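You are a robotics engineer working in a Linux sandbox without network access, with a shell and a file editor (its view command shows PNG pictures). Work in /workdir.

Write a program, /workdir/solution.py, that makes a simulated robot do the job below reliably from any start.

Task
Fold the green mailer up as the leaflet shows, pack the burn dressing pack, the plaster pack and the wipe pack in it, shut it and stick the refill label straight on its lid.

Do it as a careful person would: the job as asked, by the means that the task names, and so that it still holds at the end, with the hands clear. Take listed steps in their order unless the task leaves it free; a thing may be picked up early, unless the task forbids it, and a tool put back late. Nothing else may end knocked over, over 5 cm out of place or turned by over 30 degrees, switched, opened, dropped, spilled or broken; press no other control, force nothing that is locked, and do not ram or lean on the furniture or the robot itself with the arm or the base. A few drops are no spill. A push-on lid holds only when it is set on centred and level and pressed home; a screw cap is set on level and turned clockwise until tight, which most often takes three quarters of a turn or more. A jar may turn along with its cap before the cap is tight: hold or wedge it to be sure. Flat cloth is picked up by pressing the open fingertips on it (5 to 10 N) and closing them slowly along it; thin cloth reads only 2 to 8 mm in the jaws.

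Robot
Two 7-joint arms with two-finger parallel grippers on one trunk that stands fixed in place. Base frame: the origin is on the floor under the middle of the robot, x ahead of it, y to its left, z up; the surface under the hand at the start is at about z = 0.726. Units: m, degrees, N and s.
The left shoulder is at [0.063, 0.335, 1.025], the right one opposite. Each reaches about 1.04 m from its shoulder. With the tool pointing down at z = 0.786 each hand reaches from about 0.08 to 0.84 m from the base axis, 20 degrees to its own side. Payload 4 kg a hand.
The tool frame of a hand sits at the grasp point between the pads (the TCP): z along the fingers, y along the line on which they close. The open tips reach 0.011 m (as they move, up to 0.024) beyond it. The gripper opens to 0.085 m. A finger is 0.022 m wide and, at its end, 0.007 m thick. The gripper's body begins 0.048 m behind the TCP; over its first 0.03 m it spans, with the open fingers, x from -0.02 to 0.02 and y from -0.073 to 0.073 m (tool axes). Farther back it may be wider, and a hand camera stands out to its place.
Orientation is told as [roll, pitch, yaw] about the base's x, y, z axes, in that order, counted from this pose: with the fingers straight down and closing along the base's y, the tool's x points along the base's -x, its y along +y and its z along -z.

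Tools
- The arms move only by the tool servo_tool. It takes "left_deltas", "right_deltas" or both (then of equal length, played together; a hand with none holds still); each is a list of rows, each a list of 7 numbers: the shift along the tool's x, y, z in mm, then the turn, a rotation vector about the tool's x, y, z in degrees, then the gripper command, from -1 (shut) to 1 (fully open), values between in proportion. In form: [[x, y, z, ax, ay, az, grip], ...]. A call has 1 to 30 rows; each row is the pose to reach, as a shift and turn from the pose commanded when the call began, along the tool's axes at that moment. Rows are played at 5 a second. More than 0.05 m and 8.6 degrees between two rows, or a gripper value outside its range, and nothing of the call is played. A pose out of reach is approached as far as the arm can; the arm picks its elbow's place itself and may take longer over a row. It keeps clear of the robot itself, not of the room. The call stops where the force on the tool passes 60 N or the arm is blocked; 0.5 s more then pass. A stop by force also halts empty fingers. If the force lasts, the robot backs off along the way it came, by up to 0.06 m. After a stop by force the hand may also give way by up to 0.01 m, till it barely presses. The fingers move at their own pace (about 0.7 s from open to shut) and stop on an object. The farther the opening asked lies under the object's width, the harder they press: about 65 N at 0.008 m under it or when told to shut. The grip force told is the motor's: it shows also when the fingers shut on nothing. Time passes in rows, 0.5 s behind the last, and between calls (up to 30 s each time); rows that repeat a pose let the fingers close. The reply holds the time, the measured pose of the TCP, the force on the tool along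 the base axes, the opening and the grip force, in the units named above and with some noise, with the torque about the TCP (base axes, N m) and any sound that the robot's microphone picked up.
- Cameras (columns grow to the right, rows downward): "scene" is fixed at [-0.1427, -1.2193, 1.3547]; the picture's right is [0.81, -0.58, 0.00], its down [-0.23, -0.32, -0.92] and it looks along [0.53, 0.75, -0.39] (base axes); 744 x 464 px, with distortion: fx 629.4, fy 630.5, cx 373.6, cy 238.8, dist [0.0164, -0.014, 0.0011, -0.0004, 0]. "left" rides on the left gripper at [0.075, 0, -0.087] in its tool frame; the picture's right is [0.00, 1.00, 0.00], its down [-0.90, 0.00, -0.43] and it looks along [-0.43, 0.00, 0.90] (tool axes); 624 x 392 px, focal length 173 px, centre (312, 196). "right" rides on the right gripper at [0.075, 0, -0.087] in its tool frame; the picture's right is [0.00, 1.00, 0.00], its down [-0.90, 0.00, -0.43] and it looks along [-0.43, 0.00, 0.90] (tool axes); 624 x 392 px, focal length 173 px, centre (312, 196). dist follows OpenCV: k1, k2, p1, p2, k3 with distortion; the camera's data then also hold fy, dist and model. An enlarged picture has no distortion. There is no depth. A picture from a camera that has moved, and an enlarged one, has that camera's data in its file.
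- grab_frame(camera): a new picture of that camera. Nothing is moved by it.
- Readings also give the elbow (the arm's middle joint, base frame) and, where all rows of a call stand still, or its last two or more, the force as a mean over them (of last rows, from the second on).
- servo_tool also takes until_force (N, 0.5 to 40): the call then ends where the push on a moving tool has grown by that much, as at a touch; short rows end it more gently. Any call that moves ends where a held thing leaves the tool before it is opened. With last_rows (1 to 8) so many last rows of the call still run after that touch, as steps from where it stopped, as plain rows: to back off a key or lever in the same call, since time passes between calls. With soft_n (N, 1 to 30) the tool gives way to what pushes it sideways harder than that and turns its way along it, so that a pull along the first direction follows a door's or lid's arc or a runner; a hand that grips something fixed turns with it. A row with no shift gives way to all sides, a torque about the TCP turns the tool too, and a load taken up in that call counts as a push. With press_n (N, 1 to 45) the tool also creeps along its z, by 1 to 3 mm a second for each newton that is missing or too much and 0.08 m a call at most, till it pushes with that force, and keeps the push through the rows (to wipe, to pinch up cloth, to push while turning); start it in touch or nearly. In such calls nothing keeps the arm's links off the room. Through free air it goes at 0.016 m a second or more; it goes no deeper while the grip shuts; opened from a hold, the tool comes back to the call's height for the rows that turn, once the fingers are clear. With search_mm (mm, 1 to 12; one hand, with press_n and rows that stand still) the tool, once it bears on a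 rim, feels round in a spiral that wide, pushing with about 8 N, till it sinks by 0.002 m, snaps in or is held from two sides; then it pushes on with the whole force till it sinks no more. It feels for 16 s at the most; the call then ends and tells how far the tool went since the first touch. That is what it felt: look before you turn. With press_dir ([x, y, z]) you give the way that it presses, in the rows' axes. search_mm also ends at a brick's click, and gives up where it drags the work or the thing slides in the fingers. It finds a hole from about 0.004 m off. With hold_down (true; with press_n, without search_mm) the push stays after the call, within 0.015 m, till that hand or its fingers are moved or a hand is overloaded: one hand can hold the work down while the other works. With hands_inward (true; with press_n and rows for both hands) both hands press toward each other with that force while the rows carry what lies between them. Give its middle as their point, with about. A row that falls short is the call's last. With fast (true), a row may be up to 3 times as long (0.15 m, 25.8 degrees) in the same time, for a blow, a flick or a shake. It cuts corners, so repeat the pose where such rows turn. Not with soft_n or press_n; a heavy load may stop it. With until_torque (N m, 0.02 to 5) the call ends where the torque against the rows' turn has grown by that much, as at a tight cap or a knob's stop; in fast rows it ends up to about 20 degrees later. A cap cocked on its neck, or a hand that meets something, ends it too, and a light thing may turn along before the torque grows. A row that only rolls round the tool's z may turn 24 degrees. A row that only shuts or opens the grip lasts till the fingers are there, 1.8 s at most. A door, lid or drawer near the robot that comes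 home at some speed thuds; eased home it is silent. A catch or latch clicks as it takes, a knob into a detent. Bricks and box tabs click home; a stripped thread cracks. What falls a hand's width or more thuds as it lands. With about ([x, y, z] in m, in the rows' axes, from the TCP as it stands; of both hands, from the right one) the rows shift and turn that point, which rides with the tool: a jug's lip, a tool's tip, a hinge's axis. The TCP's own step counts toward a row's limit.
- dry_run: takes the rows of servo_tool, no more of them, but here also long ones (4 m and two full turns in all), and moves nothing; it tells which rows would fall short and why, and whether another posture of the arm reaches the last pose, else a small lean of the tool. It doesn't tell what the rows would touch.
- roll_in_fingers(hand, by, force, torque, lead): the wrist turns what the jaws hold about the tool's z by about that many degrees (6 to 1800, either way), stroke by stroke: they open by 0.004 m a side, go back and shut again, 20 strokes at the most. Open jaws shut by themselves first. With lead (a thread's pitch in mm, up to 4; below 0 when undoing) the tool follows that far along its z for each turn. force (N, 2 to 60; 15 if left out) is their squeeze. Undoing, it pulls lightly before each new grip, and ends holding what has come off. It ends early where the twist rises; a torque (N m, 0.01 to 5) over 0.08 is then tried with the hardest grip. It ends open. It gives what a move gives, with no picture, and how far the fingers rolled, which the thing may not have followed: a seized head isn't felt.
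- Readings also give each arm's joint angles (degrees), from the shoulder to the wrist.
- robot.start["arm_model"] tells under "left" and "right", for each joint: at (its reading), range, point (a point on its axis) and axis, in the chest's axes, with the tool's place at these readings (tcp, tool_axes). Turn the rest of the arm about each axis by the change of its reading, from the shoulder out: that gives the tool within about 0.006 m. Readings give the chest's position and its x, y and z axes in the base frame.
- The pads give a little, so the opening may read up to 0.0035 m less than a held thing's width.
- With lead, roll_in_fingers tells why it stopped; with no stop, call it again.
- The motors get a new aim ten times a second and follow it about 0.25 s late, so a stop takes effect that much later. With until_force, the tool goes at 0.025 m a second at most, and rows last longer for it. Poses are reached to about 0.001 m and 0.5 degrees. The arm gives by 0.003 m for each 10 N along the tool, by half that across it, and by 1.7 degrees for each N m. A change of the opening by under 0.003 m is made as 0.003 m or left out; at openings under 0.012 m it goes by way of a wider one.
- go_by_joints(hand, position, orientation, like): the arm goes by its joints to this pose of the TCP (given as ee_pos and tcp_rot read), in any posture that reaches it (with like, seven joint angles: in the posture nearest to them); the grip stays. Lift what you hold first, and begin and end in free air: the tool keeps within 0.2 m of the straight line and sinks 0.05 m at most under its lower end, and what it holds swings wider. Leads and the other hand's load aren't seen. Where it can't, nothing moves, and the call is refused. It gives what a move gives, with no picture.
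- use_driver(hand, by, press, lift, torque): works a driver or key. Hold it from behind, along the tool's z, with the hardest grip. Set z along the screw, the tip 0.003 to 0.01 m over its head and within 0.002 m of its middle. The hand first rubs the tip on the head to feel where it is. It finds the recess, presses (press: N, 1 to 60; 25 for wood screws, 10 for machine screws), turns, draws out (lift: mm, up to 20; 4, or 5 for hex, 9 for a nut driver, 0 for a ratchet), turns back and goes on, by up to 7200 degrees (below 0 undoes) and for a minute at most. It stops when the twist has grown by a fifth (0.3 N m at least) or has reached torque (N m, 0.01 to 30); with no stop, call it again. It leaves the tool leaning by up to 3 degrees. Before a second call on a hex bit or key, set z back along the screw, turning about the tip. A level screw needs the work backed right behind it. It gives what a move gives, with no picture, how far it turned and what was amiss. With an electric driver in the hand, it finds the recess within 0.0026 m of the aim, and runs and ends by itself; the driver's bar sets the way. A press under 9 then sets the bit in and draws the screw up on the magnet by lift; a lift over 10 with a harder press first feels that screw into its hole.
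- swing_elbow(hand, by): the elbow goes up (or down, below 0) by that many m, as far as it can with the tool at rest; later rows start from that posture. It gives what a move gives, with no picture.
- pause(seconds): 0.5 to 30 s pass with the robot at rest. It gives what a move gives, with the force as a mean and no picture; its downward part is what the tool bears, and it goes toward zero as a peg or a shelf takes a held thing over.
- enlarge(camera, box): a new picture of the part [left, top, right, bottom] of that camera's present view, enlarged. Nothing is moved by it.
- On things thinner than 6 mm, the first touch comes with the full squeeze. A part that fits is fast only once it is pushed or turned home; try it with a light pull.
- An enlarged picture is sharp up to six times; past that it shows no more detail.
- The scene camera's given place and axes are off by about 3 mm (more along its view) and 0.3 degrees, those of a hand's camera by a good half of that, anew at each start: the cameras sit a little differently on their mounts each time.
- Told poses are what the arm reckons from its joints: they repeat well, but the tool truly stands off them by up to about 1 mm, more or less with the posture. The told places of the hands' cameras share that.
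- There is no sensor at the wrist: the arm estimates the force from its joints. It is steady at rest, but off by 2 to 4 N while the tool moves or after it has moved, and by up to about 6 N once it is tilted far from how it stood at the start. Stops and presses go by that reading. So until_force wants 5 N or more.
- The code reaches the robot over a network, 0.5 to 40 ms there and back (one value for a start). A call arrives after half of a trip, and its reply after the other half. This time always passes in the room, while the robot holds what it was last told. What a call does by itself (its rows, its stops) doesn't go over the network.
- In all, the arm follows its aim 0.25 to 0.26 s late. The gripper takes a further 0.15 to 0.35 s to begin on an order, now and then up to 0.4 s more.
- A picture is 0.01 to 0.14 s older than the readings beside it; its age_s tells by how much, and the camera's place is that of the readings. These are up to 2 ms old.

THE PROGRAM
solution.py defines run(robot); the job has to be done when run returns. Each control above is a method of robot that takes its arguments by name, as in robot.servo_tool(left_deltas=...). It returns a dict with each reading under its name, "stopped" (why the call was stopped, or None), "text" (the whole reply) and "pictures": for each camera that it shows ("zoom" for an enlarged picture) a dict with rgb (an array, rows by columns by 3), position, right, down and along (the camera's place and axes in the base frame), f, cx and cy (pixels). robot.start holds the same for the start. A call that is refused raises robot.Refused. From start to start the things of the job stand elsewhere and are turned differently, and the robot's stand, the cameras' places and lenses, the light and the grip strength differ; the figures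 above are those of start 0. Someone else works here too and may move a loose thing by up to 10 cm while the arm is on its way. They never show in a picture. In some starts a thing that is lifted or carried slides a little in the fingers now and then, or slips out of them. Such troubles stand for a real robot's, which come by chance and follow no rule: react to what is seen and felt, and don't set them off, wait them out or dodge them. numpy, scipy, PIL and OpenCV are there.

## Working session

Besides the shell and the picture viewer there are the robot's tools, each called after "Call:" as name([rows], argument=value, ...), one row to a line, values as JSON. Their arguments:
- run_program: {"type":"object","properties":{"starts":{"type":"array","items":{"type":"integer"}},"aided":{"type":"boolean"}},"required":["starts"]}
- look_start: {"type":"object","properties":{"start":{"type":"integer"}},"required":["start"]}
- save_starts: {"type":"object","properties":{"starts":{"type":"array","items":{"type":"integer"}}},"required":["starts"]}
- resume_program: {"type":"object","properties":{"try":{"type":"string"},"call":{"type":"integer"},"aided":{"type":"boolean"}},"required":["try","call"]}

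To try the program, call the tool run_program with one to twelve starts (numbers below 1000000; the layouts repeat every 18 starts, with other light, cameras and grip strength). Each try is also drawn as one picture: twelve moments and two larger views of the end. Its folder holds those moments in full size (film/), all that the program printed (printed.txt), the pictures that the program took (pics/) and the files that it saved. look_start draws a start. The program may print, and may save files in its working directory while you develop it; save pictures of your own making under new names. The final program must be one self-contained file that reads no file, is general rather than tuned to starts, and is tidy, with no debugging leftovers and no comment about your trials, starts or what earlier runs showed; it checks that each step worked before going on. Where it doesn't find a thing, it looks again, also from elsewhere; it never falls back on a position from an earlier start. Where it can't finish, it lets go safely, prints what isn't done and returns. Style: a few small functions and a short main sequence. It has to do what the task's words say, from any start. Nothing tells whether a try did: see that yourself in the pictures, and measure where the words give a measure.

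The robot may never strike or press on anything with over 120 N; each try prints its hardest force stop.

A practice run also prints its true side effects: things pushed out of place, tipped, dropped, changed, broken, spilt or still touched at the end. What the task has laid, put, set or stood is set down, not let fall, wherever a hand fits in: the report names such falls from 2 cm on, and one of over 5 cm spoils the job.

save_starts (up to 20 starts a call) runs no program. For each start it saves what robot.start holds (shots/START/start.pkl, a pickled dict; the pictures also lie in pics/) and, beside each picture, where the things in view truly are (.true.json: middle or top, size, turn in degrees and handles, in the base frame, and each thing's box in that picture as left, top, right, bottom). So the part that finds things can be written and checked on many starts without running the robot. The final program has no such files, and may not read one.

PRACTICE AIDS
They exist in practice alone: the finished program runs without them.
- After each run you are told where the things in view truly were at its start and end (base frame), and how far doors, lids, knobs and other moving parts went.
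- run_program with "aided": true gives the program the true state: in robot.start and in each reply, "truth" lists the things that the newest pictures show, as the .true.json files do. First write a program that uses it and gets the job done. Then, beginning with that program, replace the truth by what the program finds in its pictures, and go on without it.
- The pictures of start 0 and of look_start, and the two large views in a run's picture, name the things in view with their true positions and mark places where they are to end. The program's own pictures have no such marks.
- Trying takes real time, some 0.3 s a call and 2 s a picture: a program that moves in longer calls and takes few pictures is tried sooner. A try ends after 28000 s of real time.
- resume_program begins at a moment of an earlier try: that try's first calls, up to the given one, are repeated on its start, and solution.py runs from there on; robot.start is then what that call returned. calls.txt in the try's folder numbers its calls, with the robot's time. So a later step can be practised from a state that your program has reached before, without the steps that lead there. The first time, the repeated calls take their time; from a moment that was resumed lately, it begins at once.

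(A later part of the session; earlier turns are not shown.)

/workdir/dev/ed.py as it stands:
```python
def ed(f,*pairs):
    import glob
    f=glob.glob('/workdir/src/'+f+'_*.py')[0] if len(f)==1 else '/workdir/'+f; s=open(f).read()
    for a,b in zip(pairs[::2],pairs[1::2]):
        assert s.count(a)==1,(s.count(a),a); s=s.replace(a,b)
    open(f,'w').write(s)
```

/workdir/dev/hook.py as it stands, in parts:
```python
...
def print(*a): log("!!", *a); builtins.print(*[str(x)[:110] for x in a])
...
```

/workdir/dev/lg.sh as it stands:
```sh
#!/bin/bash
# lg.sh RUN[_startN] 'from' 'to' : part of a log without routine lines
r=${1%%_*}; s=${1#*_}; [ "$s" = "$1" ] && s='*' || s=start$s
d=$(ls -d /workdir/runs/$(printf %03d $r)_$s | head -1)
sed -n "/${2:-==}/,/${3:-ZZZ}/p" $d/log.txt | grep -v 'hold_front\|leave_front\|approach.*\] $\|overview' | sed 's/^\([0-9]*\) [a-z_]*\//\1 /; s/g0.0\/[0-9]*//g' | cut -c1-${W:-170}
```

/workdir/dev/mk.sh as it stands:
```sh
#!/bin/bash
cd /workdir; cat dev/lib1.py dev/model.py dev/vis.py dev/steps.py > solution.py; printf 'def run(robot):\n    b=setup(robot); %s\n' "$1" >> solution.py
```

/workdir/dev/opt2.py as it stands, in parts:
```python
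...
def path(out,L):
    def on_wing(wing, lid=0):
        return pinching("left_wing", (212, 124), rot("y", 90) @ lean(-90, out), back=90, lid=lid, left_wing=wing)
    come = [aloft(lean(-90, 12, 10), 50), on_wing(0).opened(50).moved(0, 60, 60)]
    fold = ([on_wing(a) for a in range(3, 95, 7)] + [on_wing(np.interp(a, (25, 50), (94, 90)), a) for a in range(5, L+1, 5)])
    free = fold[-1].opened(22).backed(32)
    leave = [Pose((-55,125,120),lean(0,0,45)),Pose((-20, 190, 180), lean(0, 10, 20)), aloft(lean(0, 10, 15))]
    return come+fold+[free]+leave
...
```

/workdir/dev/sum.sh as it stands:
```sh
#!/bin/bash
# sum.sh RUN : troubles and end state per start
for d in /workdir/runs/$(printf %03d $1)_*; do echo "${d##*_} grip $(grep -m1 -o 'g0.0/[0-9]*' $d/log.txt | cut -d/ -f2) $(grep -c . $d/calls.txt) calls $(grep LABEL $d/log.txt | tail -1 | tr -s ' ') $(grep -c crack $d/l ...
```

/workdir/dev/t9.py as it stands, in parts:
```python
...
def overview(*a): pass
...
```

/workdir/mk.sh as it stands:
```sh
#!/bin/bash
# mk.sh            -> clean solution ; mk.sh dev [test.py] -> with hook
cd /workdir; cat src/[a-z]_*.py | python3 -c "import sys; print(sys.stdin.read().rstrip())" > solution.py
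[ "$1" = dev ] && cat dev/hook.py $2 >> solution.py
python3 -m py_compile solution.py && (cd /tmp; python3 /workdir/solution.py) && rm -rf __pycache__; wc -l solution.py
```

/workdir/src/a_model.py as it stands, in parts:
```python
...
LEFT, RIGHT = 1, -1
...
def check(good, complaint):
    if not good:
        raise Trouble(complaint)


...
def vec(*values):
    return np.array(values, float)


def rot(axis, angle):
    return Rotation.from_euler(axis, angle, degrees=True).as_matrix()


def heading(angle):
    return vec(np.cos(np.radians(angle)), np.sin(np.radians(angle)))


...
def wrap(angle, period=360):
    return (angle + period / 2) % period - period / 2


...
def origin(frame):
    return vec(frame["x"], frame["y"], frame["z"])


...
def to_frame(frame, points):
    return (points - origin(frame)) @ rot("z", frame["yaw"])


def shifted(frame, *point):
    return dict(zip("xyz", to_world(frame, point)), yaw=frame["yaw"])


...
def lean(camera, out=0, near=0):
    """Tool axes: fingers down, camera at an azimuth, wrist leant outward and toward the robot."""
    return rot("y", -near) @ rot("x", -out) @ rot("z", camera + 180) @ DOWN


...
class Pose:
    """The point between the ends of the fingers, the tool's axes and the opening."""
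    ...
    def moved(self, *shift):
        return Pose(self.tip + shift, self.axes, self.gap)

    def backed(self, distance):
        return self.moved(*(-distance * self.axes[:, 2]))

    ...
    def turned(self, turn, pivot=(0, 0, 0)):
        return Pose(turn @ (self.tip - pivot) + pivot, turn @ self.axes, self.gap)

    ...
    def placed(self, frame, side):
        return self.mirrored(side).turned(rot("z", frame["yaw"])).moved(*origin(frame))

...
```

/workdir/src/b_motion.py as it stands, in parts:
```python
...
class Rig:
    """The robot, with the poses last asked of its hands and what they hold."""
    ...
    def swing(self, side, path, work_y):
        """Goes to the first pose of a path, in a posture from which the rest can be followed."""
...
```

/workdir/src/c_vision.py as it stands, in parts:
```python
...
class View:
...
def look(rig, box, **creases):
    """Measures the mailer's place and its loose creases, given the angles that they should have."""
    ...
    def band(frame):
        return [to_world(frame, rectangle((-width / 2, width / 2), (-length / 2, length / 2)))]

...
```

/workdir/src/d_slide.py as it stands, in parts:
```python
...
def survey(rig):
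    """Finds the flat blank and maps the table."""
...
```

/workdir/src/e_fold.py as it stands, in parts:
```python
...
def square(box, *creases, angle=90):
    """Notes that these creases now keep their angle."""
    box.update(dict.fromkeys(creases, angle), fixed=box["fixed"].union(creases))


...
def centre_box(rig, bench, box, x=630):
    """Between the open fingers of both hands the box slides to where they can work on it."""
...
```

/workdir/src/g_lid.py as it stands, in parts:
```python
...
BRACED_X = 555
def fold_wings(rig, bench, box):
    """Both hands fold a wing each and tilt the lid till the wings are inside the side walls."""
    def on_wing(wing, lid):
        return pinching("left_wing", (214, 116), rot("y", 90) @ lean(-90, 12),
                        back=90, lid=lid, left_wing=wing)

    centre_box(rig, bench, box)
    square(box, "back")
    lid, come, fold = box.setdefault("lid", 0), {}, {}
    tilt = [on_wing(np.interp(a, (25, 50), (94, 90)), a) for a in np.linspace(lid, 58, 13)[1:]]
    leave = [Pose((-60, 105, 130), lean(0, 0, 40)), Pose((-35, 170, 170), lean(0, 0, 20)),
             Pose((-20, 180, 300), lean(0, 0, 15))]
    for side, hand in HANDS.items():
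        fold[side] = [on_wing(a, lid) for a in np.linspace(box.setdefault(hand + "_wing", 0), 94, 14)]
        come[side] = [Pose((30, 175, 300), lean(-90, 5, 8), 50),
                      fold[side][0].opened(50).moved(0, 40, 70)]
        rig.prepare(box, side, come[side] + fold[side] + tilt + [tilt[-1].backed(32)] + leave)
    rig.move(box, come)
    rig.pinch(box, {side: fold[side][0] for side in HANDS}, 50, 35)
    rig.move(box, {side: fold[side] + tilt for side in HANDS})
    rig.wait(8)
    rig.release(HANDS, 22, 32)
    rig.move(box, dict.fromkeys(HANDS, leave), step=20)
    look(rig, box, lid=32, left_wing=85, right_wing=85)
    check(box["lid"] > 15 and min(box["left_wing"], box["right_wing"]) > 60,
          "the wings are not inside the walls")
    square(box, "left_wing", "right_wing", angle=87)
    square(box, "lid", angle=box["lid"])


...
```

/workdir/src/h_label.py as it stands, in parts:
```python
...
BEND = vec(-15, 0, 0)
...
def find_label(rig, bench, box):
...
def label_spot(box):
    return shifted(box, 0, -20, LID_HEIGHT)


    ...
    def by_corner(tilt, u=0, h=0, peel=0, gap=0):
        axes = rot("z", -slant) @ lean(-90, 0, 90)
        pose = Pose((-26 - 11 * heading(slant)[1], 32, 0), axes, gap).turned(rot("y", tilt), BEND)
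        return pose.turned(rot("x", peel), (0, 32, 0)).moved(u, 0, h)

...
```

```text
truly, at the end (base frame, m): refill label middle [0.633, -0.06, 0.795], turned -92.0 degrees; green mailer lid middle [0.63, -0.041, 0.793], turned to 91.5 degrees (shut 90.0, open 0.0); green mailer right wall top middle [0.628, -0.136, 0.796], turned to 90.4 degrees (shut 90.0, open 0.0); green mailer left wall top middle [0.63, 0.054, 0.796], turned to 90.8 degrees (shut 90.0, open 0.0); green mailer front wall middle [0.567, -0.041, 0.761], turned to 89.4 degrees (shut 90.0, open 0.0); green mailer tuck flap middle [0.571, -0.041, 0.76], turned to 88.1 degrees (shut 90.0, open 0.0); green mailer right lid wing middle [0.63, -0.129, 0.768], turned to 89.1 degrees (shut 90.0, open 0.0); green mailer right inner wall middle [0.628, -0.133, 0.762], turned to 89.0 degrees (shut 90.0, open 0.0); green mailer back wall middle [0.69, -0.042, 0.761], turned to 90.7 degrees (shut 90.0, open 0.0); green mailer right front ear middle [0.594, -0.136, 0.76], turned to 89.9 degrees (shut 90.0, open 0.0); green mailer right outer wall middle [0.628, -0.14, 0.761], turned to 89.6 degrees (shut 90.0, open 0.0); green mailer left lid wing middle [0.631, 0.046, 0.768], turned to 89.1 degrees (shut 90.0, open 0.0); green mailer left inner wall middle [0.63, 0.05, 0.762], turned to 88.6 degrees (shut 90.0, open 0.0); green mailer left outer wall middle [0.63, 0.057, 0.761], turned to 89.6 degrees (shut 90.0, open 0.0); label feeder middle [0.507, 0.322, 0.763], turned -77.0 degrees; mailer leaflet middle [1.007, 0.035, 0.858], turned -85.0 degrees
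truly, parts that move: green mailer left front ear turns from 90 (shut) to 0 (open) degrees: -0 at the start, -5.4 to 171.6 on the way, 90 at the end; green mailer left outer wall turns from 90 (shut) to 0 (open) degrees: 0 at the start, -0.7 to 90.4 on the way, 89.6 at the end; green mailer left wall top turns from 90 (shut) to 0 (open) degrees: 0 at the start, 0 to 98.4 on the way, 90.8 at the end; green mailer front wall turns from 90 (shut) to 0 (open) degrees: 0 at the start, 0 to 137.5 on the way, 89.4 at the end; green mailer left inner wall turns from 90 (shut) to 0 (open) degrees: 0 at the start, 0 to 99.8 on the way, 88.6 at the end; green mailer left back ear turns from 90 (shut) to 0 (open) degrees: 0 at the start, -14 to 123 on the way, 89.8 at the end; green mailer right front ear turns from 90 (shut) to 0 (open) degrees: -0 at the start, -5.4 to 172 on the way, 89.9 at the end; green mailer back wall turns from 90 (shut) to 0 (open) degrees: -0 at the start, -0.4 to 148.6 on the way, 90.7 at the end

start 60: the program ran to its end; ended at 974 s after 475 calls; force stops 0; side effects: none; picture: runs/077_start60/film.png
truly, at the start (base frame, m): green mailer middle [0.567, 0.004, 0.727], turned -95.0 degrees; burn dressing pack middle [0.613, -0.396, 0.738], turned -113.0 degrees; green mailer inside top [0.571, 0.003, 0.729], turned -95.0 degrees; plaster pack middle [0.536, -0.364, 0.738], turned -115.0 degrees; wipe pack middle [0.691, -0.429, 0.738], turned -111.0 degrees; refill label middle [0.54, 0.365, 0.801], turned -94.0 degrees; refill tray middle [0.613, -0.396, 0.733], turned -113.0 degrees; green mailer right inner wall middle [0.548, -0.204, 0.727], turned to 0.0 degrees (shut 90.0, open 0.0); green mailer left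 front ear middle [0.483, 0.134, 0.727], turned to -0.0 degrees (shut 90.0, open 0.0); green mailer front wall middle [0.471, 0.012, 0.727], turned to 0.0 degrees (shut 90.0, open 0.0); green mailer right wall top middle [0.551, -0.166, 0.727], turned to 0.0 degrees (shut 90.0, open 0.0); green mailer left outer wall middle [0.578, 0.136, 0.727], turned to 0.0 degrees (shut 90.0, open 0.0); green mailer left wall top middle [0.582, 0.174, 0.727], turned to 0.0 degrees (shut 90.0, open 0.0); green mailer right outer wall middle [0.555, -0.129, 0.727], turned to 0.0 degrees (shut 90.0, open 0.0); green mailer left inner wall middle [0.585, 0.211, 0.727], turned to 0.0 degrees (shut 90.0, open 0.0); green mailer right front ear middle [0.461, -0.11, 0.727], turned to -0.0 degrees (shut 90.0, open 0.0)
truly, at the end (base frame, m): refill label middle [0.54, 0.366, 0.801], turned -94.0 degrees; label feeder middle [0.577, 0.363, 0.763], turned -94.0 degrees; green mailer left wall top middle [0.629, 0.051, 0.796], turned to 89.7 degrees (shut 90.0, open 0.0); green mailer left outer wall middle [0.629, 0.055, 0.762], turned to 89.6 degrees (shut 90.0, open 0.0); green mailer left lid wing middle [0.63, 0.043, 0.768], turned to 89.1 degrees (shut 90.0, open 0.0); green mailer left inner wall middle [0.629, 0.047, 0.762], turned to 89.7 degrees (shut 90.0, open 0.0); green mailer lid middle [0.629, -0.044, 0.794], turned to 91.3 degrees (shut 90.0, open 0.0); green mailer right wall top middle [0.628, -0.139, 0.796], turned to 90.1 degrees (shut 90.0, open 0.0); refill tray middle [0.613, -0.396, 0.733], turned -113.0 degrees; green mailer front wall middle [0.567, -0.044, 0.762], turned to 89.4 degrees (shut 90.0, open 0.0); green mailer tuck flap middle [0.57, -0.044, 0.761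], turned to 88.3 degrees (shut 90.0, open 0.0)
truly, parts that move: green mailer right inner wall turns from 90 (shut) to 0 (open) degrees: 0 at the start, -0.2 to 99.6 on the way, 89.3 at the end; green mailer left front ear turns from 90 (shut) to 0 (open) degrees: -0 at the start, -6.5 to 172 on the way, 89.9 at the end; green mailer front wall turns from 90 (shut) to 0 (open) degrees: 0 at the start, 0 to 138.1 on the way, 89.4 at the end; green mailer right wall top turns from 90 (shut) to 0 (open) degrees: 0 at the start, 0 to 98.6 on the way, 90.1 at the end; green mailer left outer wall turns from 90 (shut) to 0 (open) degrees: 0 at the start, -0.4 to 90.4 on the way, 89.6 at the end; green mailer left wall top turns from 90 (shut) to 0 (open) degrees: 0 at the start, 0 to 98.4 on the way, 89.7 at the end; green mailer right outer wall turns from 90 (shut) to 0 (open) degrees: 0 at the start, 0 to 90.5 on the way, 89.6 at the end; green mailer left inner wall turns from 90 (shut) to 0 (open) degrees: 0 at the start, 0 to 108.1 on the way, 89.7 at the end
Trying to lay the label on the lid: go_by_joints was refused: it found no way there; nothing moved.
Trying to lay the label on the lid: a pose is out of reach.
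Trying to lay the label on the lid: a pose is out of reach.
Trying to lay the label on the lid: go_by_joints was refused: it found no way there; nothing moved.
Trying to lay the label on the lid: go_by_joints was refused: it found no way there; nothing moved.
Stopped, as a step keeps failing. Not done: lay the label on the lid, press the label on

start 63: the program ran to its end; ended at 962 s after 436 calls; force stops 0; side effects: none; picture: runs/077_start63/film.png
truly, at the start (base frame, m): green mailer middle [0.557, -0.024, 0.738], turned -107.0 degrees; burn dressing pack middle [0.566, -0.413, 0.749], turned -85.0 degrees; green mailer inside top [0.561, -0.025, 0.74], turned -107.0 degrees; plaster pack middle [0.483, -0.42, 0.749], turned -87.0 degrees; wipe pack middle [0.65, -0.406, 0.749], turned -83.0 degrees; refill label middle [0.522, 0.288, 0.812], turned -80.0 degrees; green mailer front wall middle [0.466, 0.003, 0.738], turned to 0.0 degrees (shut 90.0, open 0.0); green mailer left front ear middle [0.502, 0.12, 0.738], turned to -0.0 degrees (shut 90.0, open 0.0); green mailer left outer wall middle [0.596, 0.103, 0.738], turned to 0.0 degrees (shut 90.0, open 0.0); refill tray middle [0.566, -0.413, 0.744], turned -85.0 degrees; green mailer left wall top middle [0.606, 0.14, 0.738], turned to 0.0 degrees (shut 90.0, open 0.0); green mailer right front ear middle [0.432, -0.115, 0.738], turned to -0.0 degrees (shut 90.0, open 0.0); green mailer left inner wall middle [0.617, 0.175, 0.738], turned to 0.0 degrees (shut 90.0, open 0.0); green mailer right inner wall middle [0.498, -0.224, 0.738], turned to 0.0 degrees (shut 90.0, open 0.0); green mailer right outer wall middle [0.519, -0.152, 0.738], turned to 0.0 degrees (shut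 90.0, open 0.0); green mailer back wall middle [0.65, -0.052, 0.738], turned to -0.0 degrees (shut 90.0, open 0.0)
truly, at the end (base frame, m): refill label middle [0.637, -0.06, 0.807], turned -90.0 degrees; green mailer lid middle [0.633, -0.043, 0.805], turned to 91.5 degrees (shut 90.0, open 0.0); green mailer right wall top middle [0.634, -0.138, 0.807], turned to 93.3 degrees (shut 90.0, open 0.0); green mailer left wall top middle [0.632, 0.052, 0.807], turned to 90.5 degrees (shut 90.0, open 0.0); green mailer front wall middle [0.571, -0.044, 0.773], turned to 89.4 degrees (shut 90.0, open 0.0); green mailer tuck flap middle [0.574, -0.044, 0.772], turned to 88.1 degrees (shut 90.0, open 0.0); green mailer right lid wing middle [0.635, -0.13, 0.779], turned to 89.1 degrees (shut 90.0, open 0.0); green mailer right inner wall middle [0.634, -0.134, 0.773], turned to 86.1 degrees (shut 90.0, open 0.0); green mailer back wall middle [0.694, -0.042, 0.773], turned to 90.7 degrees (shut 90.0, open 0.0); green mailer left lid wing middle [0.633, 0.044, 0.779], turned to 89.1 degrees (shut 90.0, open 0.0); green mailer right outer wall middle [0.634, -0.141, 0.773], turned to 89.6 degrees (shut 90.0, open 0.0); green mailer left inner wall middle [0.632, 0.048, 0.773], turned to 88.9 degrees (shut 90.0, open 0.0); green mailer left outer wall middle [0.632, 0.056, 0.773], turned to 89.6 degrees (shut 90.0, open 0.0); label feeder middle [0.558, 0.294, 0.774], turned -80.0 degrees; mailer leaflet middle [1.016, -0.035, 0.87], turned -89.0 degrees; refill tray middle [0.566, -0.413, 0.744], turned -85.0 degrees
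truly, parts that move: green mailer front wall turns from 90 (shut) to 0 (open) degrees: 0 at the start, 0 to 139 on the way, 89.4 at the end; green mailer left front ear turns from 90 (shut) to 0 (open) degrees: -0 at the start, -8.3 to 171.8 on the way, 89.9 at the end; green mailer left outer wall turns from 90 (shut) to 0 (open) degrees: 0 at the start, -0.8 to 90.4 on the way, 89.6 at the end; green mailer left wall top turns from 90 (shut) to 0 (open) degrees: 0 at the start, 0 to 98.5 on the way, 90.5 at the end; green mailer right front ear turns from 90 (shut) to 0 (open) degrees: -0 at the start, -8.3 to 171.7 on the way, 89.8 at the end; green mailer left inner wall turns from 90 (shut) to 0 (open) degrees: 0 at the start, 0 to 107 on the way, 88.9 at the end; green mailer right inner wall turns from 90 (shut) to 0 (open) degrees: 0 at the start, -0.1 to 100 on the way, 86.1 at the end; green mailer right outer wall turns from 90 (shut) to 0 (open) degrees: 0 at the start, -0.8 to 90.5 on the way, 89.6 at the end

start 64: the program ran to its end; ended at 988 s after 446 calls; force stops 0; side effects: none; picture: runs/077_start64/film.png
truly, at the start (base frame, m): green mailer middle [0.582, -0.06, 0.723], turned -82.0 degrees; burn dressing pack middle [0.589, -0.515, 0.734], turned 109.0 degrees; green mailer inside top [0.586, -0.06, 0.725], turned -82.0 degrees; plaster pack middle [0.668, -0.489, 0.734], turned 107.0 degrees; wipe pack middle [0.509, -0.543, 0.734], turned 111.0 degrees; refill label middle [0.614, 0.28, 0.797], turned -115.0 degrees; green mailer left front ear middle [0.471, 0.047, 0.723], turned to -0.0 degrees (shut 90.0, open 0.0); green mailer front wall middle [0.487, -0.074, 0.723], turned to 0.0 degrees (shut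 90.0, open 0.0); green mailer left outer wall middle [0.563, 0.071, 0.723], turned to 0.0 degrees (shut 90.0, open 0.0); green mailer left wall top middle [0.557, 0.109, 0.723], turned to 0.0 degrees (shut 90.0, open 0.0); refill tray middle [0.589, -0.515, 0.729], turned 109.0 degrees; green mailer left inner wall middle [0.552, 0.145, 0.723], turned to 0.0 degrees (shut 90.0, open 0.0); green mailer right front ear middle [0.506, -0.196, 0.723], turned to -0.0 degrees (shut 90.0, open 0.0); green mailer right inner wall middle [0.612, -0.266, 0.723], turned to 0.0 degrees (shut 90.0, open 0.0); green mailer left back ear middle [0.658, 0.075, 0.723], turned to 0.0 degrees (shut 90.0, open 0.0); green mailer right outer wall middle [0.601, -0.192, 0.723], turned to 0.0 degrees (shut 90.0, open 0.0)
truly, at the end (base frame, m): refill label middle [0.629, -0.054, 0.792], turned -90.0 degrees; green mailer lid middle [0.626, -0.039, 0.79], turned to 91.5 degrees (shut 90.0, open 0.0); green mailer right wall top middle [0.622, -0.134, 0.792], turned to 90.8 degrees (shut 90.0, open 0.0); green mailer left wall top middle [0.629, 0.056, 0.792], turned to 89.2 degrees (shut 90.0, open 0.0); green mailer front wall middle [0.563, -0.037, 0.758], turned to 89.4 degrees (shut 90.0, open 0.0); green mailer tuck flap middle [0.567, -0.037, 0.757], turned to 88.1 degrees (shut 90.0, open 0.0); green mailer right lid wing middle [0.624, -0.127, 0.764], turned to 89.1 degrees (shut 90.0, open 0.0); green mailer back wall middle [0.686, -0.041, 0.758], turned to 90.7 degrees (shut 90.0, open 0.0); green mailer right inner wall middle [0.622, -0.13, 0.758], turned to 88.6 degrees (shut 90.0, open 0.0); green mailer right outer wall middle [0.622, -0.138, 0.758], turned to 89.6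 degrees (shut 90.0, open 0.0); green mailer left lid wing middle [0.63, 0.048, 0.764], turned to 89.1 degrees (shut 90.0, open 0.0); green mailer left inner wall middle [0.628, 0.052, 0.759], turned to 90.2 degrees (shut 90.0, open 0.0); green mailer left outer wall middle [0.629, 0.059, 0.758], turned to 89.6 degrees (shut 90.0, open 0.0); label feeder middle [0.647, 0.264, 0.759], turned -115.0 degrees; mailer leaflet middle [1.02, -0.066, 0.855], turned -92.0 degrees
truly, parts that move: green mailer left front ear turns from 90 (shut) to 0 (open) degrees: -0 at the start, -6.3 to 171.1 on the way, 89.9 at the end; green mailer front wall turns from 90 (shut) to 0 (open) degrees: 0 at the start, 0 to 138 on the way, 89.4 at the end; green mailer left outer wall turns from 90 (shut) to 0 (open) degrees: 0 at the start, 0 to 90.4 on the way, 89.6 at the end; green mailer left wall top turns from 90 (shut) to 0 (open) degrees: 0 at the start, 0 to 98.7 on the way, 89.2 at the end; green mailer left inner wall turns from 90 (shut) to 0 (open) degrees: 0 at the start, -0.1 to 107 on the way, 90.2 at the end; green mailer right front ear turns from 90 (shut) to 0 (open) degrees: -0 at the start, -6.3 to 172 on the way, 89.5 at the end; green mailer right inner wall turns from 90 (shut) to 0 (open) degrees: 0 at the start, 0 to 104.2 on the way, 88.6 at the end; green mailer left back ear turns from 90 (shut) to 0 (open) degrees: 0 at the start, -5.5 to 121.5 on the way, 89.7 at the end

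start 65: the program ran to its end; ended at 1036 s after 469 calls; force stops 0; side effects: none; picture: runs/077_start65/film.png
truly, at the start (base frame, m): green mailer middle [0.584, -0.021, 0.723], turned -121.0 degrees; burn dressing pack middle [0.5, -0.445, 0.734], turned 167.0 degrees; green mailer inside top [0.587, -0.023, 0.725], turned -121.0 degrees; plaster pack middle [0.52, -0.364, 0.734], turned 165.0 degrees; wipe pack middle [0.481, -0.528, 0.734], turned 169.0 degrees; refill label middle [0.593, 0.35, 0.797], turned -111.0 degrees; green mailer front wall middle [0.501, 0.027, 0.723], turned to 0.0 degrees (shut 90.0, open 0.0); green mailer right front ear middle [0.44, -0.079, 0.723], turned to -0.0 degrees (shut 90.0, open 0.0); green mailer left front ear middle [0.565, 0.132, 0.723], turned to -0.0 degrees (shut 90.0, open 0.0); green mailer right outer wall middle [0.516, -0.136, 0.723], turned to 0.0 degrees (shut 90.0, open 0.0); green mailer right wall top middle [0.497, -0.168, 0.723], turned to 0.0 degrees (shut 90.0, open 0.0); green mailer left outer wall middle [0.652, 0.093, 0.723], turned to 0.0 degrees (shut 90.0, open 0.0); green mailer right inner wall middle [0.478, -0.2, 0.723], turned to 0.0 degrees (shut 90.0, open 0.0); green mailer back wall middle [0.667, -0.07, 0.723], turned to -0.0 degrees (shut 90.0, open 0.0); green mailer left wall top middle [0.671, 0.126, 0.723], turned to 0.0 degrees (shut 90.0, open 0.0); green mailer right back ear middle [0.603, -0.175, 0.723], turned to 0.0 degrees (shut 90.0, open 0.0)
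truly, at the end (base frame, m): refill label middle [0.635, -0.061, 0.792], turned -91.0 degrees; green mailer lid middle [0.63, -0.045, 0.79], turned to 91.5 degrees (shut 90.0, open 0.0); green mailer right wall top middle [0.628, -0.14, 0.792], turned to 90.5 degrees (shut 90.0, open 0.0); green mailer left wall top middle [0.629, 0.051, 0.792], turned to 91.0 degrees (shut 90.0, open 0.0); green mailer front wall middle [0.567, -0.044, 0.757], turned to 89.4 degrees (shut 90.0, open 0.0); green mailer tuck flap middle [0.57, -0.044, 0.756], turned to 88.1 degrees (shut 90.0, open 0.0); green mailer right lid wing middle [0.629, -0.132, 0.764], turned to 89.1 degrees (shut 90.0, open 0.0); green mailer back wall middle [0.69, -0.045, 0.758], turned to 90.7 degrees (shut 90.0, open 0.0); green mailer left lid wing middle [0.631, 0.043, 0.764], turned to 89.1 degrees (shut 90.0, open 0.0); green mailer right inner wall middle [0.628, -0.136, 0.758], turned to 88.9 degrees (shut 90.0, open 0.0); green mailer right outer wall middle [0.628, -0.143, 0.758], turned to 89.6 degrees (shut 90.0, open 0.0); green mailer left inner wall middle [0.629, 0.047, 0.758], turned to 88.5 degrees (shut 90.0, open 0.0); green mailer left outer wall middle [0.63, 0.054, 0.758], turned to 89.6 degrees (shut 90.0, open 0.0); label feeder middle [0.628, 0.337, 0.759], turned -111.0 degrees; mailer leaflet middle [1.027, -0.046, 0.854], turned -92.0 degrees
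truly, parts that move: green mailer front wall turns from 90 (shut) to 0 (open) degrees: 0 at the start, 0 to 130.1 on the way, 89.4 at the end; green mailer right front ear turns from 90 (shut) to 0 (open) degrees: -0 at the start, -3 to 170.2 on the way, 89.5 at the end; green mailer left front ear turns from 90 (shut) to 0 (open) degrees: -0 at the start, -4.3 to 171.7 on the way, 90 at the end; green mailer right outer wall turns from 90 (shut) to 0 (open) degrees: 0 at the start, -0.1 to 90.4 on the way, 89.6 at the end; green mailer right wall top turns from 90 (shut) to 0 (open) degrees: 0 at the start, 0 to 98.5 on the way, 90.5 at the end; green mailer left outer wall turns from 90 (shut) to 0 (open) degrees: 0 at the start, 0 to 90.4 on the way, 89.6 at the end; green mailer right inner wall turns from 90 (shut) to 0 (open) degrees: 0 at the start, -0.1 to 100.8 on the way, 88.9 at the end; green mailer back wall turns from 90 (shut) to 0 (open) degrees: -0 at the start, -0 to 148.7 on the way, 90.7 at the end
Trying to fold the front wall: the front wall does not stand.

start 69: the program ran to its end; ended at 943 s after 427 calls; force stops 0; side effects: none; picture: runs/077_start69/film.png
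truly, at the start (base frame, m): green mailer middle [0.586, 0.061, 0.736], turned -126.0 degrees; burn dressing pack middle [0.71, -0.402, 0.746], turned -177.0 degrees; green mailer inside top [0.589, 0.059, 0.737], turned -126.0 degrees; plaster pack middle [0.705, -0.319, 0.746], turned -179.0 degrees; wipe pack middle [0.715, -0.487, 0.746], turned -174.0 degrees; refill label middle [0.631, 0.395, 0.809], turned -122.0 degrees; green mailer front wall middle [0.508, 0.117, 0.736], turned to 0.0 degrees (shut 90.0, open 0.0); green mailer right front ear middle [0.438, 0.017, 0.736], turned to -0.0 degrees (shut 90.0, open 0.0); green mailer left front ear middle [0.581, 0.216, 0.736], turned to -0.0 degrees (shut 90.0, open 0.0); green mailer right inner wall middle [0.464, -0.107, 0.736], turned to 0.0 degrees (shut 90.0, open 0.0); green mailer right outer wall middle [0.508, -0.047, 0.736], turned to 0.0 degrees (shut 90.0, open 0.0); green mailer right wall top middle [0.486, -0.077, 0.736], turned to 0.0 degrees (shut 90.0, open 0.0); green mailer left outer wall middle [0.664, 0.169, 0.736], turned to 0.0 degrees (shut 90.0, open 0.0); green mailer right back ear middle [0.591, -0.093, 0.736], turned to 0.0 degrees (shut 90.0, open 0.0); green mailer left wall top middle [0.686, 0.2, 0.736], turned to 0.0 degrees (shut 90.0, open 0.0); green mailer back wall middle [0.664, 0.005, 0.736], turned to -0.0 degrees (shut 90.0, open 0.0)
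truly, at the end (base frame, m): refill label middle [0.626, -0.057, 0.804], turned -91.0 degrees; green mailer lid middle [0.626, -0.04, 0.802], turned to 91.5 degrees (shut 90.0, open 0.0); green mailer right wall top middle [0.622, -0.135, 0.805], turned to 86.9 degrees (shut 90.0, open 0.0); green mailer left wall top middle [0.628, 0.055, 0.805], turned to 90.4 degrees (shut 90.0, open 0.0); green mailer front wall middle [0.563, -0.038, 0.77], turned to 89.5 degrees (shut 90.0, open 0.0); green mailer tuck flap middle [0.566, -0.038, 0.769], turned to 88.1 degrees (shut 90.0, open 0.0); green mailer right lid wing middle [0.623, -0.127, 0.777], turned to 89.1 degrees (shut 90.0, open 0.0); green mailer right inner wall middle [0.622, -0.131, 0.771], turned to 92.5 degrees (shut 90.0, open 0.0); green mailer back wall middle [0.686, -0.042, 0.77], turned to 90.7 degrees (shut 90.0, open 0.0); green mailer right outer wall middle [0.622, -0.138, 0.77], turned to 89.6 degrees (shut 90.0, open 0.0); green mailer left lid wing middle [0.629, 0.047, 0.777], turned to 89.1 degrees (shut 90.0, open 0.0); green mailer left inner wall middle [0.628, 0.051, 0.771], turned to 89.0 degrees (shut 90.0, open 0.0); green mailer left outer wall middle [0.629, 0.059, 0.77], turned to 89.6 degrees (shut 90.0, open 0.0); label feeder middle [0.662, 0.376, 0.772], turned -122.0 degrees; refill tray middle [0.71, -0.402, 0.741], turned -177.0 degrees; mailer leaflet middle [1.015, 0.07, 0.867], turned -91.0 degrees
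truly, parts that move: green mailer front wall turns from 90 (shut) to 0 (open) degrees: 0 at the start, 0 to 137.9 on the way, 89.5 at the end; green mailer right front ear turns from 90 (shut) to 0 (open) degrees: -0 at the start, -6.2 to 170.9 on the way, 89.6 at the end; green mailer left front ear turns from 90 (shut) to 0 (open) degrees: -0 at the start, -6.2 to 172 on the way, 90 at the end; green mailer right inner wall turns from 90 (shut) to 0 (open) degrees: 0 at the start, -0.2 to 111.1 on the way, 92.5 at the end; green mailer right outer wall turns from 90 (shut) to 0 (open) degrees: 0 at the start, 0 to 90.4 on the way, 89.6 at the end; green mailer right wall top turns from 90 (shut) to 0 (open) degrees: 0 at the start, 0 to 98 on the way, 86.9 at the end; green mailer left outer wall turns from 90 (shut) to 0 (open) degrees: 0 at the start, 0 to 90.4 on the way, 89.6 at the end; green mailer right back ear turns from 90 (shut) to 0 (open) degrees: 0 at the start, -34.5 to 117.4 on the way, 89.6 at the end

start 70: the program ran to its end; ended at 974 s after 444 calls; force stops 0; side effects: none; picture: runs/077_start70/film.png
truly, at the start (base frame, m): green mailer middle [0.563, -0.019, 0.728], turned -107.0 degrees; burn dressing pack middle [0.689, -0.461, 0.739], turned 179.0 degrees; green mailer inside top [0.567, -0.02, 0.73], turned -107.0 degrees; plaster pack middle [0.691, -0.378, 0.739], turned 177.0 degrees; wipe pack middle [0.687, -0.546, 0.739], turned -179.0 degrees; refill label middle [0.631, 0.305, 0.802], turned -94.0 degrees; green mailer front wall middle [0.471, 0.008, 0.728], turned to 0.0 degrees (shut 90.0, open 0.0); green mailer right inner wall middle [0.503, -0.218, 0.728], turned to 0.0 degrees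 (shut 90.0, open 0.0); green mailer left front ear middle [0.507, 0.126, 0.728], turned to -0.0 degrees (shut 90.0, open 0.0); green mailer right wall top middle [0.514, -0.183, 0.728], turned to 0.0 degrees (shut 90.0, open 0.0); refill tray middle [0.689, -0.461, 0.734], turned 179.0 degrees; green mailer left outer wall middle [0.601, 0.109, 0.728], turned to 0.0 degrees (shut 90.0, open 0.0); green mailer left wall top middle [0.612, 0.145, 0.728], turned to 0.0 degrees (shut 90.0, open 0.0); green mailer right outer wall middle [0.525, -0.146, 0.728], turned to 0.0 degrees (shut 90.0, open 0.0); green mailer right front ear middle [0.437, -0.109, 0.728], turned to -0.0 degrees (shut 90.0, open 0.0); green mailer right back ear middle [0.619, -0.163, 0.728], turned to 0.0 degrees (shut 90.0, open 0.0)
truly, at the end (base frame, m): green mailer middle [0.621, -0.04, 0.728], turned -100.0 degrees; burn dressing pack middle [0.631, -0.044, 0.738], turned 172.0 degrees; plaster pack middle [0.632, -0.044, 0.754], turned 173.0 degrees; wipe pack middle [0.634, -0.044, 0.77], turned 173.0 degrees; refill label middle [0.631, 0.305, 0.802], turned -94.0 degrees; green mailer tuck flap middle [0.577, -0.032, 0.905], turned to -0.0 degrees (shut 90.0, open 0.0); green mailer right lid wing middle [0.604, -0.127, 0.823], turned to 88.1 degrees (shut 90.0, open 0.0); green mailer left lid wing middle [0.636, 0.046, 0.823], turned to 88.1 degrees (shut 90.0, open 0.0); green mailer lid middle [0.639, -0.044, 0.84], turned to 43.2 degrees (shut 90.0, open 0.0); green mailer right wall top middle [0.604, -0.134, 0.797], turned to 89.1 degrees (shut 90.0, open 0.0); green mailer left wall top middle [0.638, 0.053, 0.797], turned to 90.9 degrees (shut 90.0, open 0.0); green mailer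 right outer wall middle [0.603, -0.137, 0.763], turned to 89.6 degrees (shut 90.0, open 0.0); green mailer right inner wall middle [0.604, -0.13, 0.764], turned to 90.3 degrees (shut 90.0, open 0.0); green mailer left front ear middle [0.605, 0.059, 0.762], turned to 89.5 degrees (shut 90.0, open 0.0); green mailer front wall middle [0.56, -0.029, 0.763], turned to 90.0 degrees (shut 90.0, open 0.0); green mailer left inner wall middle [0.638, 0.049, 0.763], turned to 88.5 degrees (shut 90.0, open 0.0)
truly, parts that move: green mailer front wall turns from 90 (shut) to 0 (open) degrees: 0 at the start, 0 to 140.6 on the way, 90 at the end; green mailer right inner wall turns from 90 (shut) to 0 (open) degrees: 0 at the start, -0.1 to 104.8 on the way, 90.3 at the end; green mailer left front ear turns from 90 (shut) to 0 (open) degrees: -0 at the start, -11.6 to 172 on the way, 89.5 at the end; green mailer right wall top turns from 90 (shut) to 0 (open) degrees: 0 at the start, 0 to 90.9 on the way, 89.1 at the end; green mailer left outer wall turns from 90 (shut) to 0 (open) degrees: 0 at the start, -0.7 to 90.4 on the way, 89.6 at the end; green mailer left wall top turns from 90 (shut) to 0 (open) degrees: 0 at the start, 0 to 99.4 on the way, 90.9 at the end; green mailer right outer wall turns from 90 (shut) to 0 (open) degrees: 0 at the start, -0.8 to 90.6 on the way, 89.6 at the end; green mailer right front ear turns from 90 (shut) to 0 (open) degrees: -0 at the start, -11.6 to 172 on the way, 89.5 at the end
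Trying to fold the lid's wings: the wings are not inside the walls.
Trying to fold the lid's wings: the jaws missed the card.
Trying to fold the lid's wings: the jaws missed the card.
Trying to fold the lid's wings: the jaws missed the card.
Trying to fold the lid's wings: the jaws missed the card.
Stopped, as a step keeps failing. Not done: fold the lid's wings, fold the tuck flap, shut the lid, lay the label on the lid, press the label on
```

```bash
cd /workdir; dev/sum.sh 77 | cut -c1-120; for d in runs/077_*; do echo "$(basename $d | cut -c10-) $(grep -h 'LOOK.*lid=' $d/log.txt | sed 's/.*err//; s/left_wing=//; s/right_wing=//; s/ [0-9]*s$//; s/\[.*\]//' | tr '\n' '|') R$(grep -c REFUSED $d/log.txt)"; done; W=220 dev/lg.sh 77_60 '== lay' | grep 'REFUSED\|lay_label' | head -12;  W=170 dev/lg.sh 77_70 '== fold the lid' '!!' | sed 's/ dressing.*//; s/ plaster.*//; s/ wipe.*//' | tail -8
```

```text
start54 grip 52 422 calls  LABEL [1.2 2.7 0. ] -0.0 
start57 grip 30 430 calls  LABEL [1.2 2.9 0. ] 0.5 
start59 grip 51 427 calls  LABEL [1.1 1.8 0. ] -1.4 
start60 grip 48 468 calls  
     391 lay the label on the lid: go_by_joints was refused: it found no way there; nothing moved.
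     410 lay the label on the lid: a pose is out of reach.
     437 lay the label on the lid: a pose is out of reach.
     459 lay the label on the lid: go_by_joints was refused: it found no way there; nothing moved.
     475 lay the label on the lid: go_by_joints was refused: it found no way there; nothing moved.
     475 s a step keeps failing. Not done: lay the label on the lid, press the label on
start61 grip 58 411 calls  LABEL [2. 2.8 0. ] 0.4 
start63 grip 33 436 calls  LABEL [1.6 4.5 0. ] 0.8 
start64 grip 17 446 calls  LABEL [0.3 5.1 0. ] 2.8 
start65 grip 62 469 calls  LABEL [2.7 4.2 0. ] 0.9 
     34 fold the front wall: the front wall does not stand.
start66 grip 40 419 calls  LABEL [0.6 1.8 0. ] -0.7 
start67 grip 25 420 calls  LABEL [1.2 3.2 0. ] 1.1 
start69 grip 67 427 calls  LABEL [-2.6 1.9 0. ] 1.2 
start70 grip 44 444 calls  
     330 fold the lid's wings: the wings are not inside the walls.
     348 fold the lid's wings: the jaws missed the card.
     378 fold the lid's wings: the jaws missed the card.
     408 fold the lid's wings: the jaws missed the card.
     438 fold the lid's wings: the jaws missed the card.
     444 s a step keeps failing. Not done: fold the lid's wings, fold the tuck flap, shut the lid, lay the label on the
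54   lid=38/36 67/88 69/88|  lid=47/44 tuck=57/54|  lid=108/91 tuck=90/88| R0
57   lid=46/45 83/88 79/88|  lid=46/44 tuck=55/54|  lid=114/91 tuck=91/88| R0
59   lid=34/33 84/87 80/87|  lid=45/44 tuck=55/55|  lid=110/91 tuck=96/88| R0
60   lid=36/35 74/87 76/87|  lid=45/44 tuck=52/54|  lid=112/91 tuck=92/88| R7
61   lid=44/43 83/88 85/88|  lid=46/44 tuck=55/54|  lid=109/91 tuck=92/88| R0
63   lid=35/34 83/87 88/87|  lid=45/44 tuck=52/54|  lid=110/91 tuck=93/88| R0
64   lid=34/32 79/87 81/87|  lid=46/45 tuck=56/54|  lid=114/91 tuck=92/88| R0
65   lid=37/36 64/87 76/87|  lid=46/44 tuck=55/54|  lid=109/91 tuck=92/88| R0
66   lid=48/46 85/88 84/88|  lid=46/44 tuck=56/54|  lid=94/91 tuck=84/88| R0
67   lid=34/33 83/87 82/87|  lid=47/45 tuck=56/54|  lid=111/91 tuck=97/88| R0
69   lid=33/32 88/87 85/87|  lid=46/44 tuck=59/55|  lid=112/91 tuck=91/88| R0
70   lid=46/44 64/88 60/88| R0
389 swing:378 REFUSED it found no way there; nothing moved
391 swing:378 REFUSED it found no way there; nothing moved
406 lay_label:1283 t883 L[-103,397,215]F[1,-1,0] R[-167,387,116]F[-4,2,1]g21.6/0 box[628,-44,0,0] 
410 lay_label:1283 t887 L[-77,395,215]F[-2,0,3] q[3,22,21,98,-28,56,32] R[-90,402,117]F[-2,1,-1]g21.6/0 q[78,104,-56,3,-33,-82,162] box[628,-44,0,0]  >> right hand out of reach, approached as far as the arm can: row 9 (r
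430 swing:378 REFUSED it found no way there; nothing moved
433 lay_label:1283 t928 L[-104,396,215]F[-1,0,1] R[-166,384,116]F[-5,1,0]g22.0/0 box[628,-44,0,0] 
437 lay_label:1283 t932 L[-81,394,215]F[-2,0,-1] q[3,22,21,98,-28,56,32] R[-94,396,118]F[-5,-8,4]g22.0/0 q[31,101,-12,4,103,-81,11] box[628,-44,0,0]  label[540,366,801,-94,0] feeder[577,363,763,-94,0] >> right hand out o
457 swing:378 REFUSED it found no way there; nothing moved
459 swing:378 REFUSED it found no way there; nothing moved
473 swing:378 REFUSED it found no way there; nothing moved
475 swing:378 REFUSED it found no way there; nothing moved
427 centre_box:1011 t934 L[-10,110,34]F[3,5,2]g55.9/0 R[-11,-109,35]F[-1,-4,1]g56.2/1 box[633,-44,0,0] 
428 centre_box:1012 t937 L[-23,229,309]F[1,-1,1] R[-23,-230,309]F[0,0,-1] box[633,-43,0,0] llw=88 rlw=88
  LOOK err [-3.0, -2.8, -0.1, 0.3]  2s
435 fold_wings:1126 t958 L[-20,134,181]F[2,2,3]g50.3/0 R[-16,-147,183]F[-1,1,-2]g50.0/0 box[633,-43,0,0] 
436 pinch:387 t958 L[-49,97,130]F[1,1,2]g50.3/0 R[-45,-111,133]F[0,1,-3]g50.0/0 box[633,-43,0,0] 
437 pinch:388 t960 L[-21,97,110]F[2,1,1]g50.3/0 R[-32,-105,113]F[-2,0,0]g50.0/0 box[641,-43,4,0] 
438 pinch:389 t963 L[-27,85,113]F[1,-1,6]g7.0/52 R[15,-109,113]F[0,0,-2] box[623,-40,-11,2] 
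!! Trying to fold the lid's wings: the jaws missed the card.
```

```bash
cd /workdir && W=190 dev/lg.sh 77_65 '== fold the front' '== fold the back' | grep 'fold_front\|press_down\|LOOK\|!!'; for d in runs/077_*; do grep -h 'fold_front' $d/log.txt | grep 'F=1[2-4]' | head -1 | sed 's/.*fold_front[^ ]* //; s/g0.0\/[0-9]*//g' | cut -c1-90; done; cat dev/t5.py | cut -c1-200
```

```text
  LOOK err [3.3, -0.7, -5.2, 0.2]  1s
  LOOK err [1.8, -1.2, -0.4, -0.2]  1s
27 press_down:799 t71 R[51,-51,8]F[-1,0,1] box[514,1,-5,0] 
28 press_down:800 t72 R[53,-50,7]F[-10,-6,36] box[514,1,-5,0] 
29 fold_front:827 t77 L[-153,29,-25]F[0,0,2] box[514,1,-5,0] 
30 fold_front:828 t84 L[-60,11,47]F[-12,3,4] box[543,6,-15,32] B=32 F=55 lfe=-1 low=2 rbe=1 rfe=-2 row=6
31 fold_front:828 t85 L[-55,10,40]F[-14,5,8] box[546,6,-16,35] B=35 F=60 rfe=-3
32 fold_front:829 t95 box[546,6,-16,35] 
33 fold_front:830 t98 L[-133,-4,54]F[0,-1,0] box[534,9,-15,0] B=12 F=33 rfe=-1 row=0
34 fold_front:831 t101 L[-75,210,309]F[-1,0,1] R[5,-242,287]F[-1,0,0] box[535,8,-15,12] low=0
  LOOK err [-1.6, -0.7, -0.4, -0.1] front=41/33 2s
!! Trying to fold the front wall: the front wall does not stand.
  LOOK err [-2.5, -0.5, -0.4, -0.5]  2s
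  LOOK err [-0.5, 1.0, -0.4, -0.9]  2s
  LOOK err [0.3, -1.6, -0.5, -0.5]  2s
66 press_down:799 t162 R[50,-52,8]F[-1,0,0] box[517,0,-5,0] B=13
67 press_down:800 t163 R[52,-51,7]F[-9,-5,36] box[517,0,-5,0] B=14
68 fold_front:827 t168 L[-153,30,-26]F[0,0,1] box[517,0,-5,0] 
69 fold_front:828 t175 L[-48,7,47]F[-4,1,3] box[539,9,-17,0] F=117 rbe=1
70 fold_front:828 t176 L[-40,10,38]F[-2,0,4] box[539,9,-17,0] F=130
71 fold_front:829 t186 box[539,9,-17,0] 
72 fold_front:830 t189 L[-136,-9,55]F[0,0,0] box[539,9,-17,0] F=77
73 fold_front:831 t192 L[-85,205,309]F[-1,0,1] R[8,-243,289]F[-2,1,1] box[542,8,-17,15] 
  LOOK err [-0.7, -0.1, -0.5, -0.1] front=94/77 4s
t84 L[-34,28,48]F[-2,1,1] box[509,-130,-7,0] F=129
t86 L[-29,27,48]F[-5,-1,-1] box[500,-23,-8,0] F=132 rbe=1
t83 L[-37,20,48]F[-6,-2,2] box[510,-13,2,0] F=126
t79 L[-36,21,48]F[-6,0,2] box[507,3,-5,0] F=127
t84 R[-32,-28,47]F[-2,0,2] box[503,0,5,0] F=130
t82 L[-35,23,47]F[-5,-1,3] box[504,-36,-4,0] F=128
t80 L[-36,24,48]F[-3,0,4] box[525,-63,-5,0] F=128
t176 L[-40,10,38]F[-2,0,4] box[539,9,-17,0] F=130
t81 R[-29,-28,47]F[-2,0,1] box[536,0,0,0] F=133
t80 R[-34,-24,48]F[-3,1,2] box[505,70,7,0] F=129
t87 R[-35,-26,48]F[-2,0,4] box[510,-4,0,0] F=128
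t84 L[-32,26,47]F[-3,-1,2] box[483,-4,-7,0] F=131 rbe=1 rfe=-1 row=1
import sys; sys.path.insert(0,'/workdir/dev')
import fake as F
from fake import *
_a=F.Rig.approach
def ap(s,side,path,y=0):
    now=s.reading(side,'joint angles'); q,m=s.rehearse(side,path,y)
    if r.step==sys.argv[1] and side==RIGHT and len(path)>1: print('  ',q.round().astype(int),round(m),end='')
    _a(s,side,path,y)
F.Rig.approach=ap
for i in map(int,sys.argv[2:]):
    r=Fake(i); F.T=truth(i); rig=Rig(r); bench,box=survey(rig); F.box=box; box.update(bench.place_for_box(630),lid=28,tuck=55); print('\n',i,end='')
    if sys.argv[1]=='lay_label': print([round(v) for v in F.find_label(0,0,box).values()],end='')
    for name,step,*a in STEPS[8:]:
        r.step=step.__name__
        if r.step==sys.argv[1]: step(rig,bench,box,*a); print(r.worst[(r.step,'r')],end=''); r.worst.clear()
```

```bash
cd /workdir && cat > /tmp/e.py <<'E'
import sys; sys.path.insert(0,'/workdir/dev')
from ed import ed
ed('e','down, 35)','down, 42)')
ed('g','''    centre_box(rig, bench, box)
    square(box, "back")
''','''    if wings_inside(box):
        return
    centre_box(rig, bench, box)
    square(box, "back")
''','''    check(box["lid"] > 15 and min(box["left_wing"], box["right_wing"]) > 60,
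          "the wings are not inside the walls")
    square(box, "left_wing", "right_wing", angle=87)
    square(box, "lid", angle=box["lid"])
''','''    check(wings_inside(box), "the wings are not inside the walls")
''','''def fold_wings(''','''def wings_inside(box):
    return box.get("lid", 0) > 24 and min(box["left_wing"], box["right_wing"]) > 45


def fold_wings(''','look(rig, box, lid=32,','look(rig, box, lid=38,','''        return
    centre_box(rig, bench, box, BRACED_X)
''','''        return
    square(box, "left_wing", "right_wing", angle=87)
    square(box, "lid", angle=box["lid"])
    centre_box(rig, bench, box, BRACED_X)
''')
ed('h','''    """The label's frame, with u toward its green heading, or None."""
''','''    """The label's frame, with u from its free end to its green heading, or None."""
''','return band and shifted(band, -34, 0, 0)','return band and shifted({**band, "yaw": wrap(band["yaw"], 180)}, -34, 0, 0)',
'by_corner(4, -50, 200).backed(60)','by_corner(4, -50, 200).moved(0, 190, 0)',
'''    aim = {**shifted(hover, *to_frame(held, origin(spot))), ''','''    aim = {**shifted(hover, *to_frame(held, origin(spot)) - CREEP), ''',
'BEND = vec(-15, 0, 0)','BEND, CREEP = vec(-15, 0, 0), vec(3, 3, 0)')
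E
python3 /tmp/e.py; ./mk.sh; cd dev; for s in "0 1 2" "3 4 5" "6 7 8" "9 10 11" "12 13 14" "15 16 17"; do python3 t5.py lay_label $s > "/tmp/o_$s" & done; wait; cat /tmp/o_*
```

```text
1370 solution.py

 0[563, 205, 797, -12]   [ -17   64  -48  151 -146   79  -47] -6(-6, 'q4', 'w221', 'l[378]')
 1[673, 366, 802, 21]   [  7  53 -23 101  43 -53  82] 11(12, 'q4', 'w328', 'l[1301]')
 2[690, 258, 800, -21]   [ -4  57 -44 132  25 -72 118] 12(13, 'q4', 'w331', 'l[378]')
 12[638, 397, 795, -12]   [  7  63 -53 121  15 -66 128] 19(24, 'q4', 'w390', 'l[378]')
 13[463, 404, 802, 12]   [  6  71 -67 135   5 -79 147] 4(10, 'q4', 'w315', 'l[378]')
 14[598, 521, 798, 20]   [  6  81 -75  96   5 -43 158] 9(16, 'q7', 'w660', 'l[1300]')
 15[631, 395, 808, -32]   [ 29  71 -66 118 -11 -97 146] 9(20, 'q6', 'w406', 'l[378]')
 16[631, 305, 802, -4]   [ -5  54 -42 129  31 -66 112] 15(16, 'q4', 'w344', 'l[378]')
 17[599, 295, 804, 3]   [ -9  54 -43 131  33 -65 112] 13(14, 'q4', 'w331', 'l[378]')
 3[587, 291, 806, 29]   [  3  47 -12 111  58 -66  74] 11(11, 'q4', 'w323', 'l[1301]')
 4[577, 225, 799, -25]   [   8   75  -62  154 -171  110  -31] -9(-9, 'q4', 'w214', 'l[378]')
 5[471, 314, 794, 13]   [  6  53 -35 145  24 -86 116] 0(0, 'q4', 'w262', 'l[378]')
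 6[540, 365, 802, -4]   [  7  61 -54 137  11 -80 131] 8(8, 'q4', 'w308', 'l[378]')
 7[602, 397, 794, -19]   [ 14  69 -60 127   5 -80 140] 16(18, 'q4', 'w363', 'l[378]')
 8[615, 386, 807, 7]   [  3  54 -42 119  24 -59 111] 18(22, 'q4', 'w375', 'l[1301]')
 9[522, 287, 811, 10]   [ -4  49 -37 141  31 -75 111] 4(4, 'q4', 'w281', 'l[378]')
 10[614, 280, 800, -25]   [ 14  61 -49 142   4 -96 128] 3(3, 'q4', 'w280', 'l[378]')
 11[593, 350, 797, -21]   [ 13  68 -60 134   4 -88 140] 10(11, 'q4', 'w320', 'l[378]')
```

```bash
cd /workdir && cat > dev/x7.py <<'E'
def test(robot):
    rig = Rig(robot); bench, box = survey(rig); box.update(x=630, y=-44, yaw=0)
    label = find_label(rig, bench, box); slant = np.clip(58 - label["yaw"], 35, 75)
    def by_corner(tilt, u=0, h=0, peel=0, gap=0):
        axes = rot("z", -slant) @ lean(-90, 0, 90)
        pose = Pose((-26 - 11 * heading(slant)[1], 32, 0), axes, gap).turned(rot("y", tilt), BEND)
        return pose.turned(rot("x", peel), (0, 32, 0)).moved(u, 0, h)
    lay = [by_corner(*row) for row in ((15, 15, 70), (15, 15, 45), (22, 8, 30), (30, 3, 20), (37, 1, 10), (42, 0, 2))]
    out = ""
    for name, left, first in (("old", (330, 520), by_corner(4, -50, 200).backed(60)), ("leftfar", (label["y"] + 60, 720), by_corner(4, -50, 200).backed(60)),
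                              ("low", (330, 520), by_corner(4, -50, 100).backed(60))):
        out += " " + name
        for k in range(4):
            overview(rig, LEFT, *left); overview(rig, RIGHT, -264 - 5 * k)
            path = [p.placed(label, RIGHT) for p in (first, by_corner(4, -40, 40), by_corner(4), by_corner(15, -10, 70))] + [p.placed(label_spot(box), RIGHT) for p in lay]
            try: rig.swing(RIGHT, path, 0); out += " ok"
            except Refusal: out += " NO"
            overview(rig, RIGHT, -264)
    print(out)
E
./mk.sh dev dev/x7.py
```

```text
1471 solution.py
```

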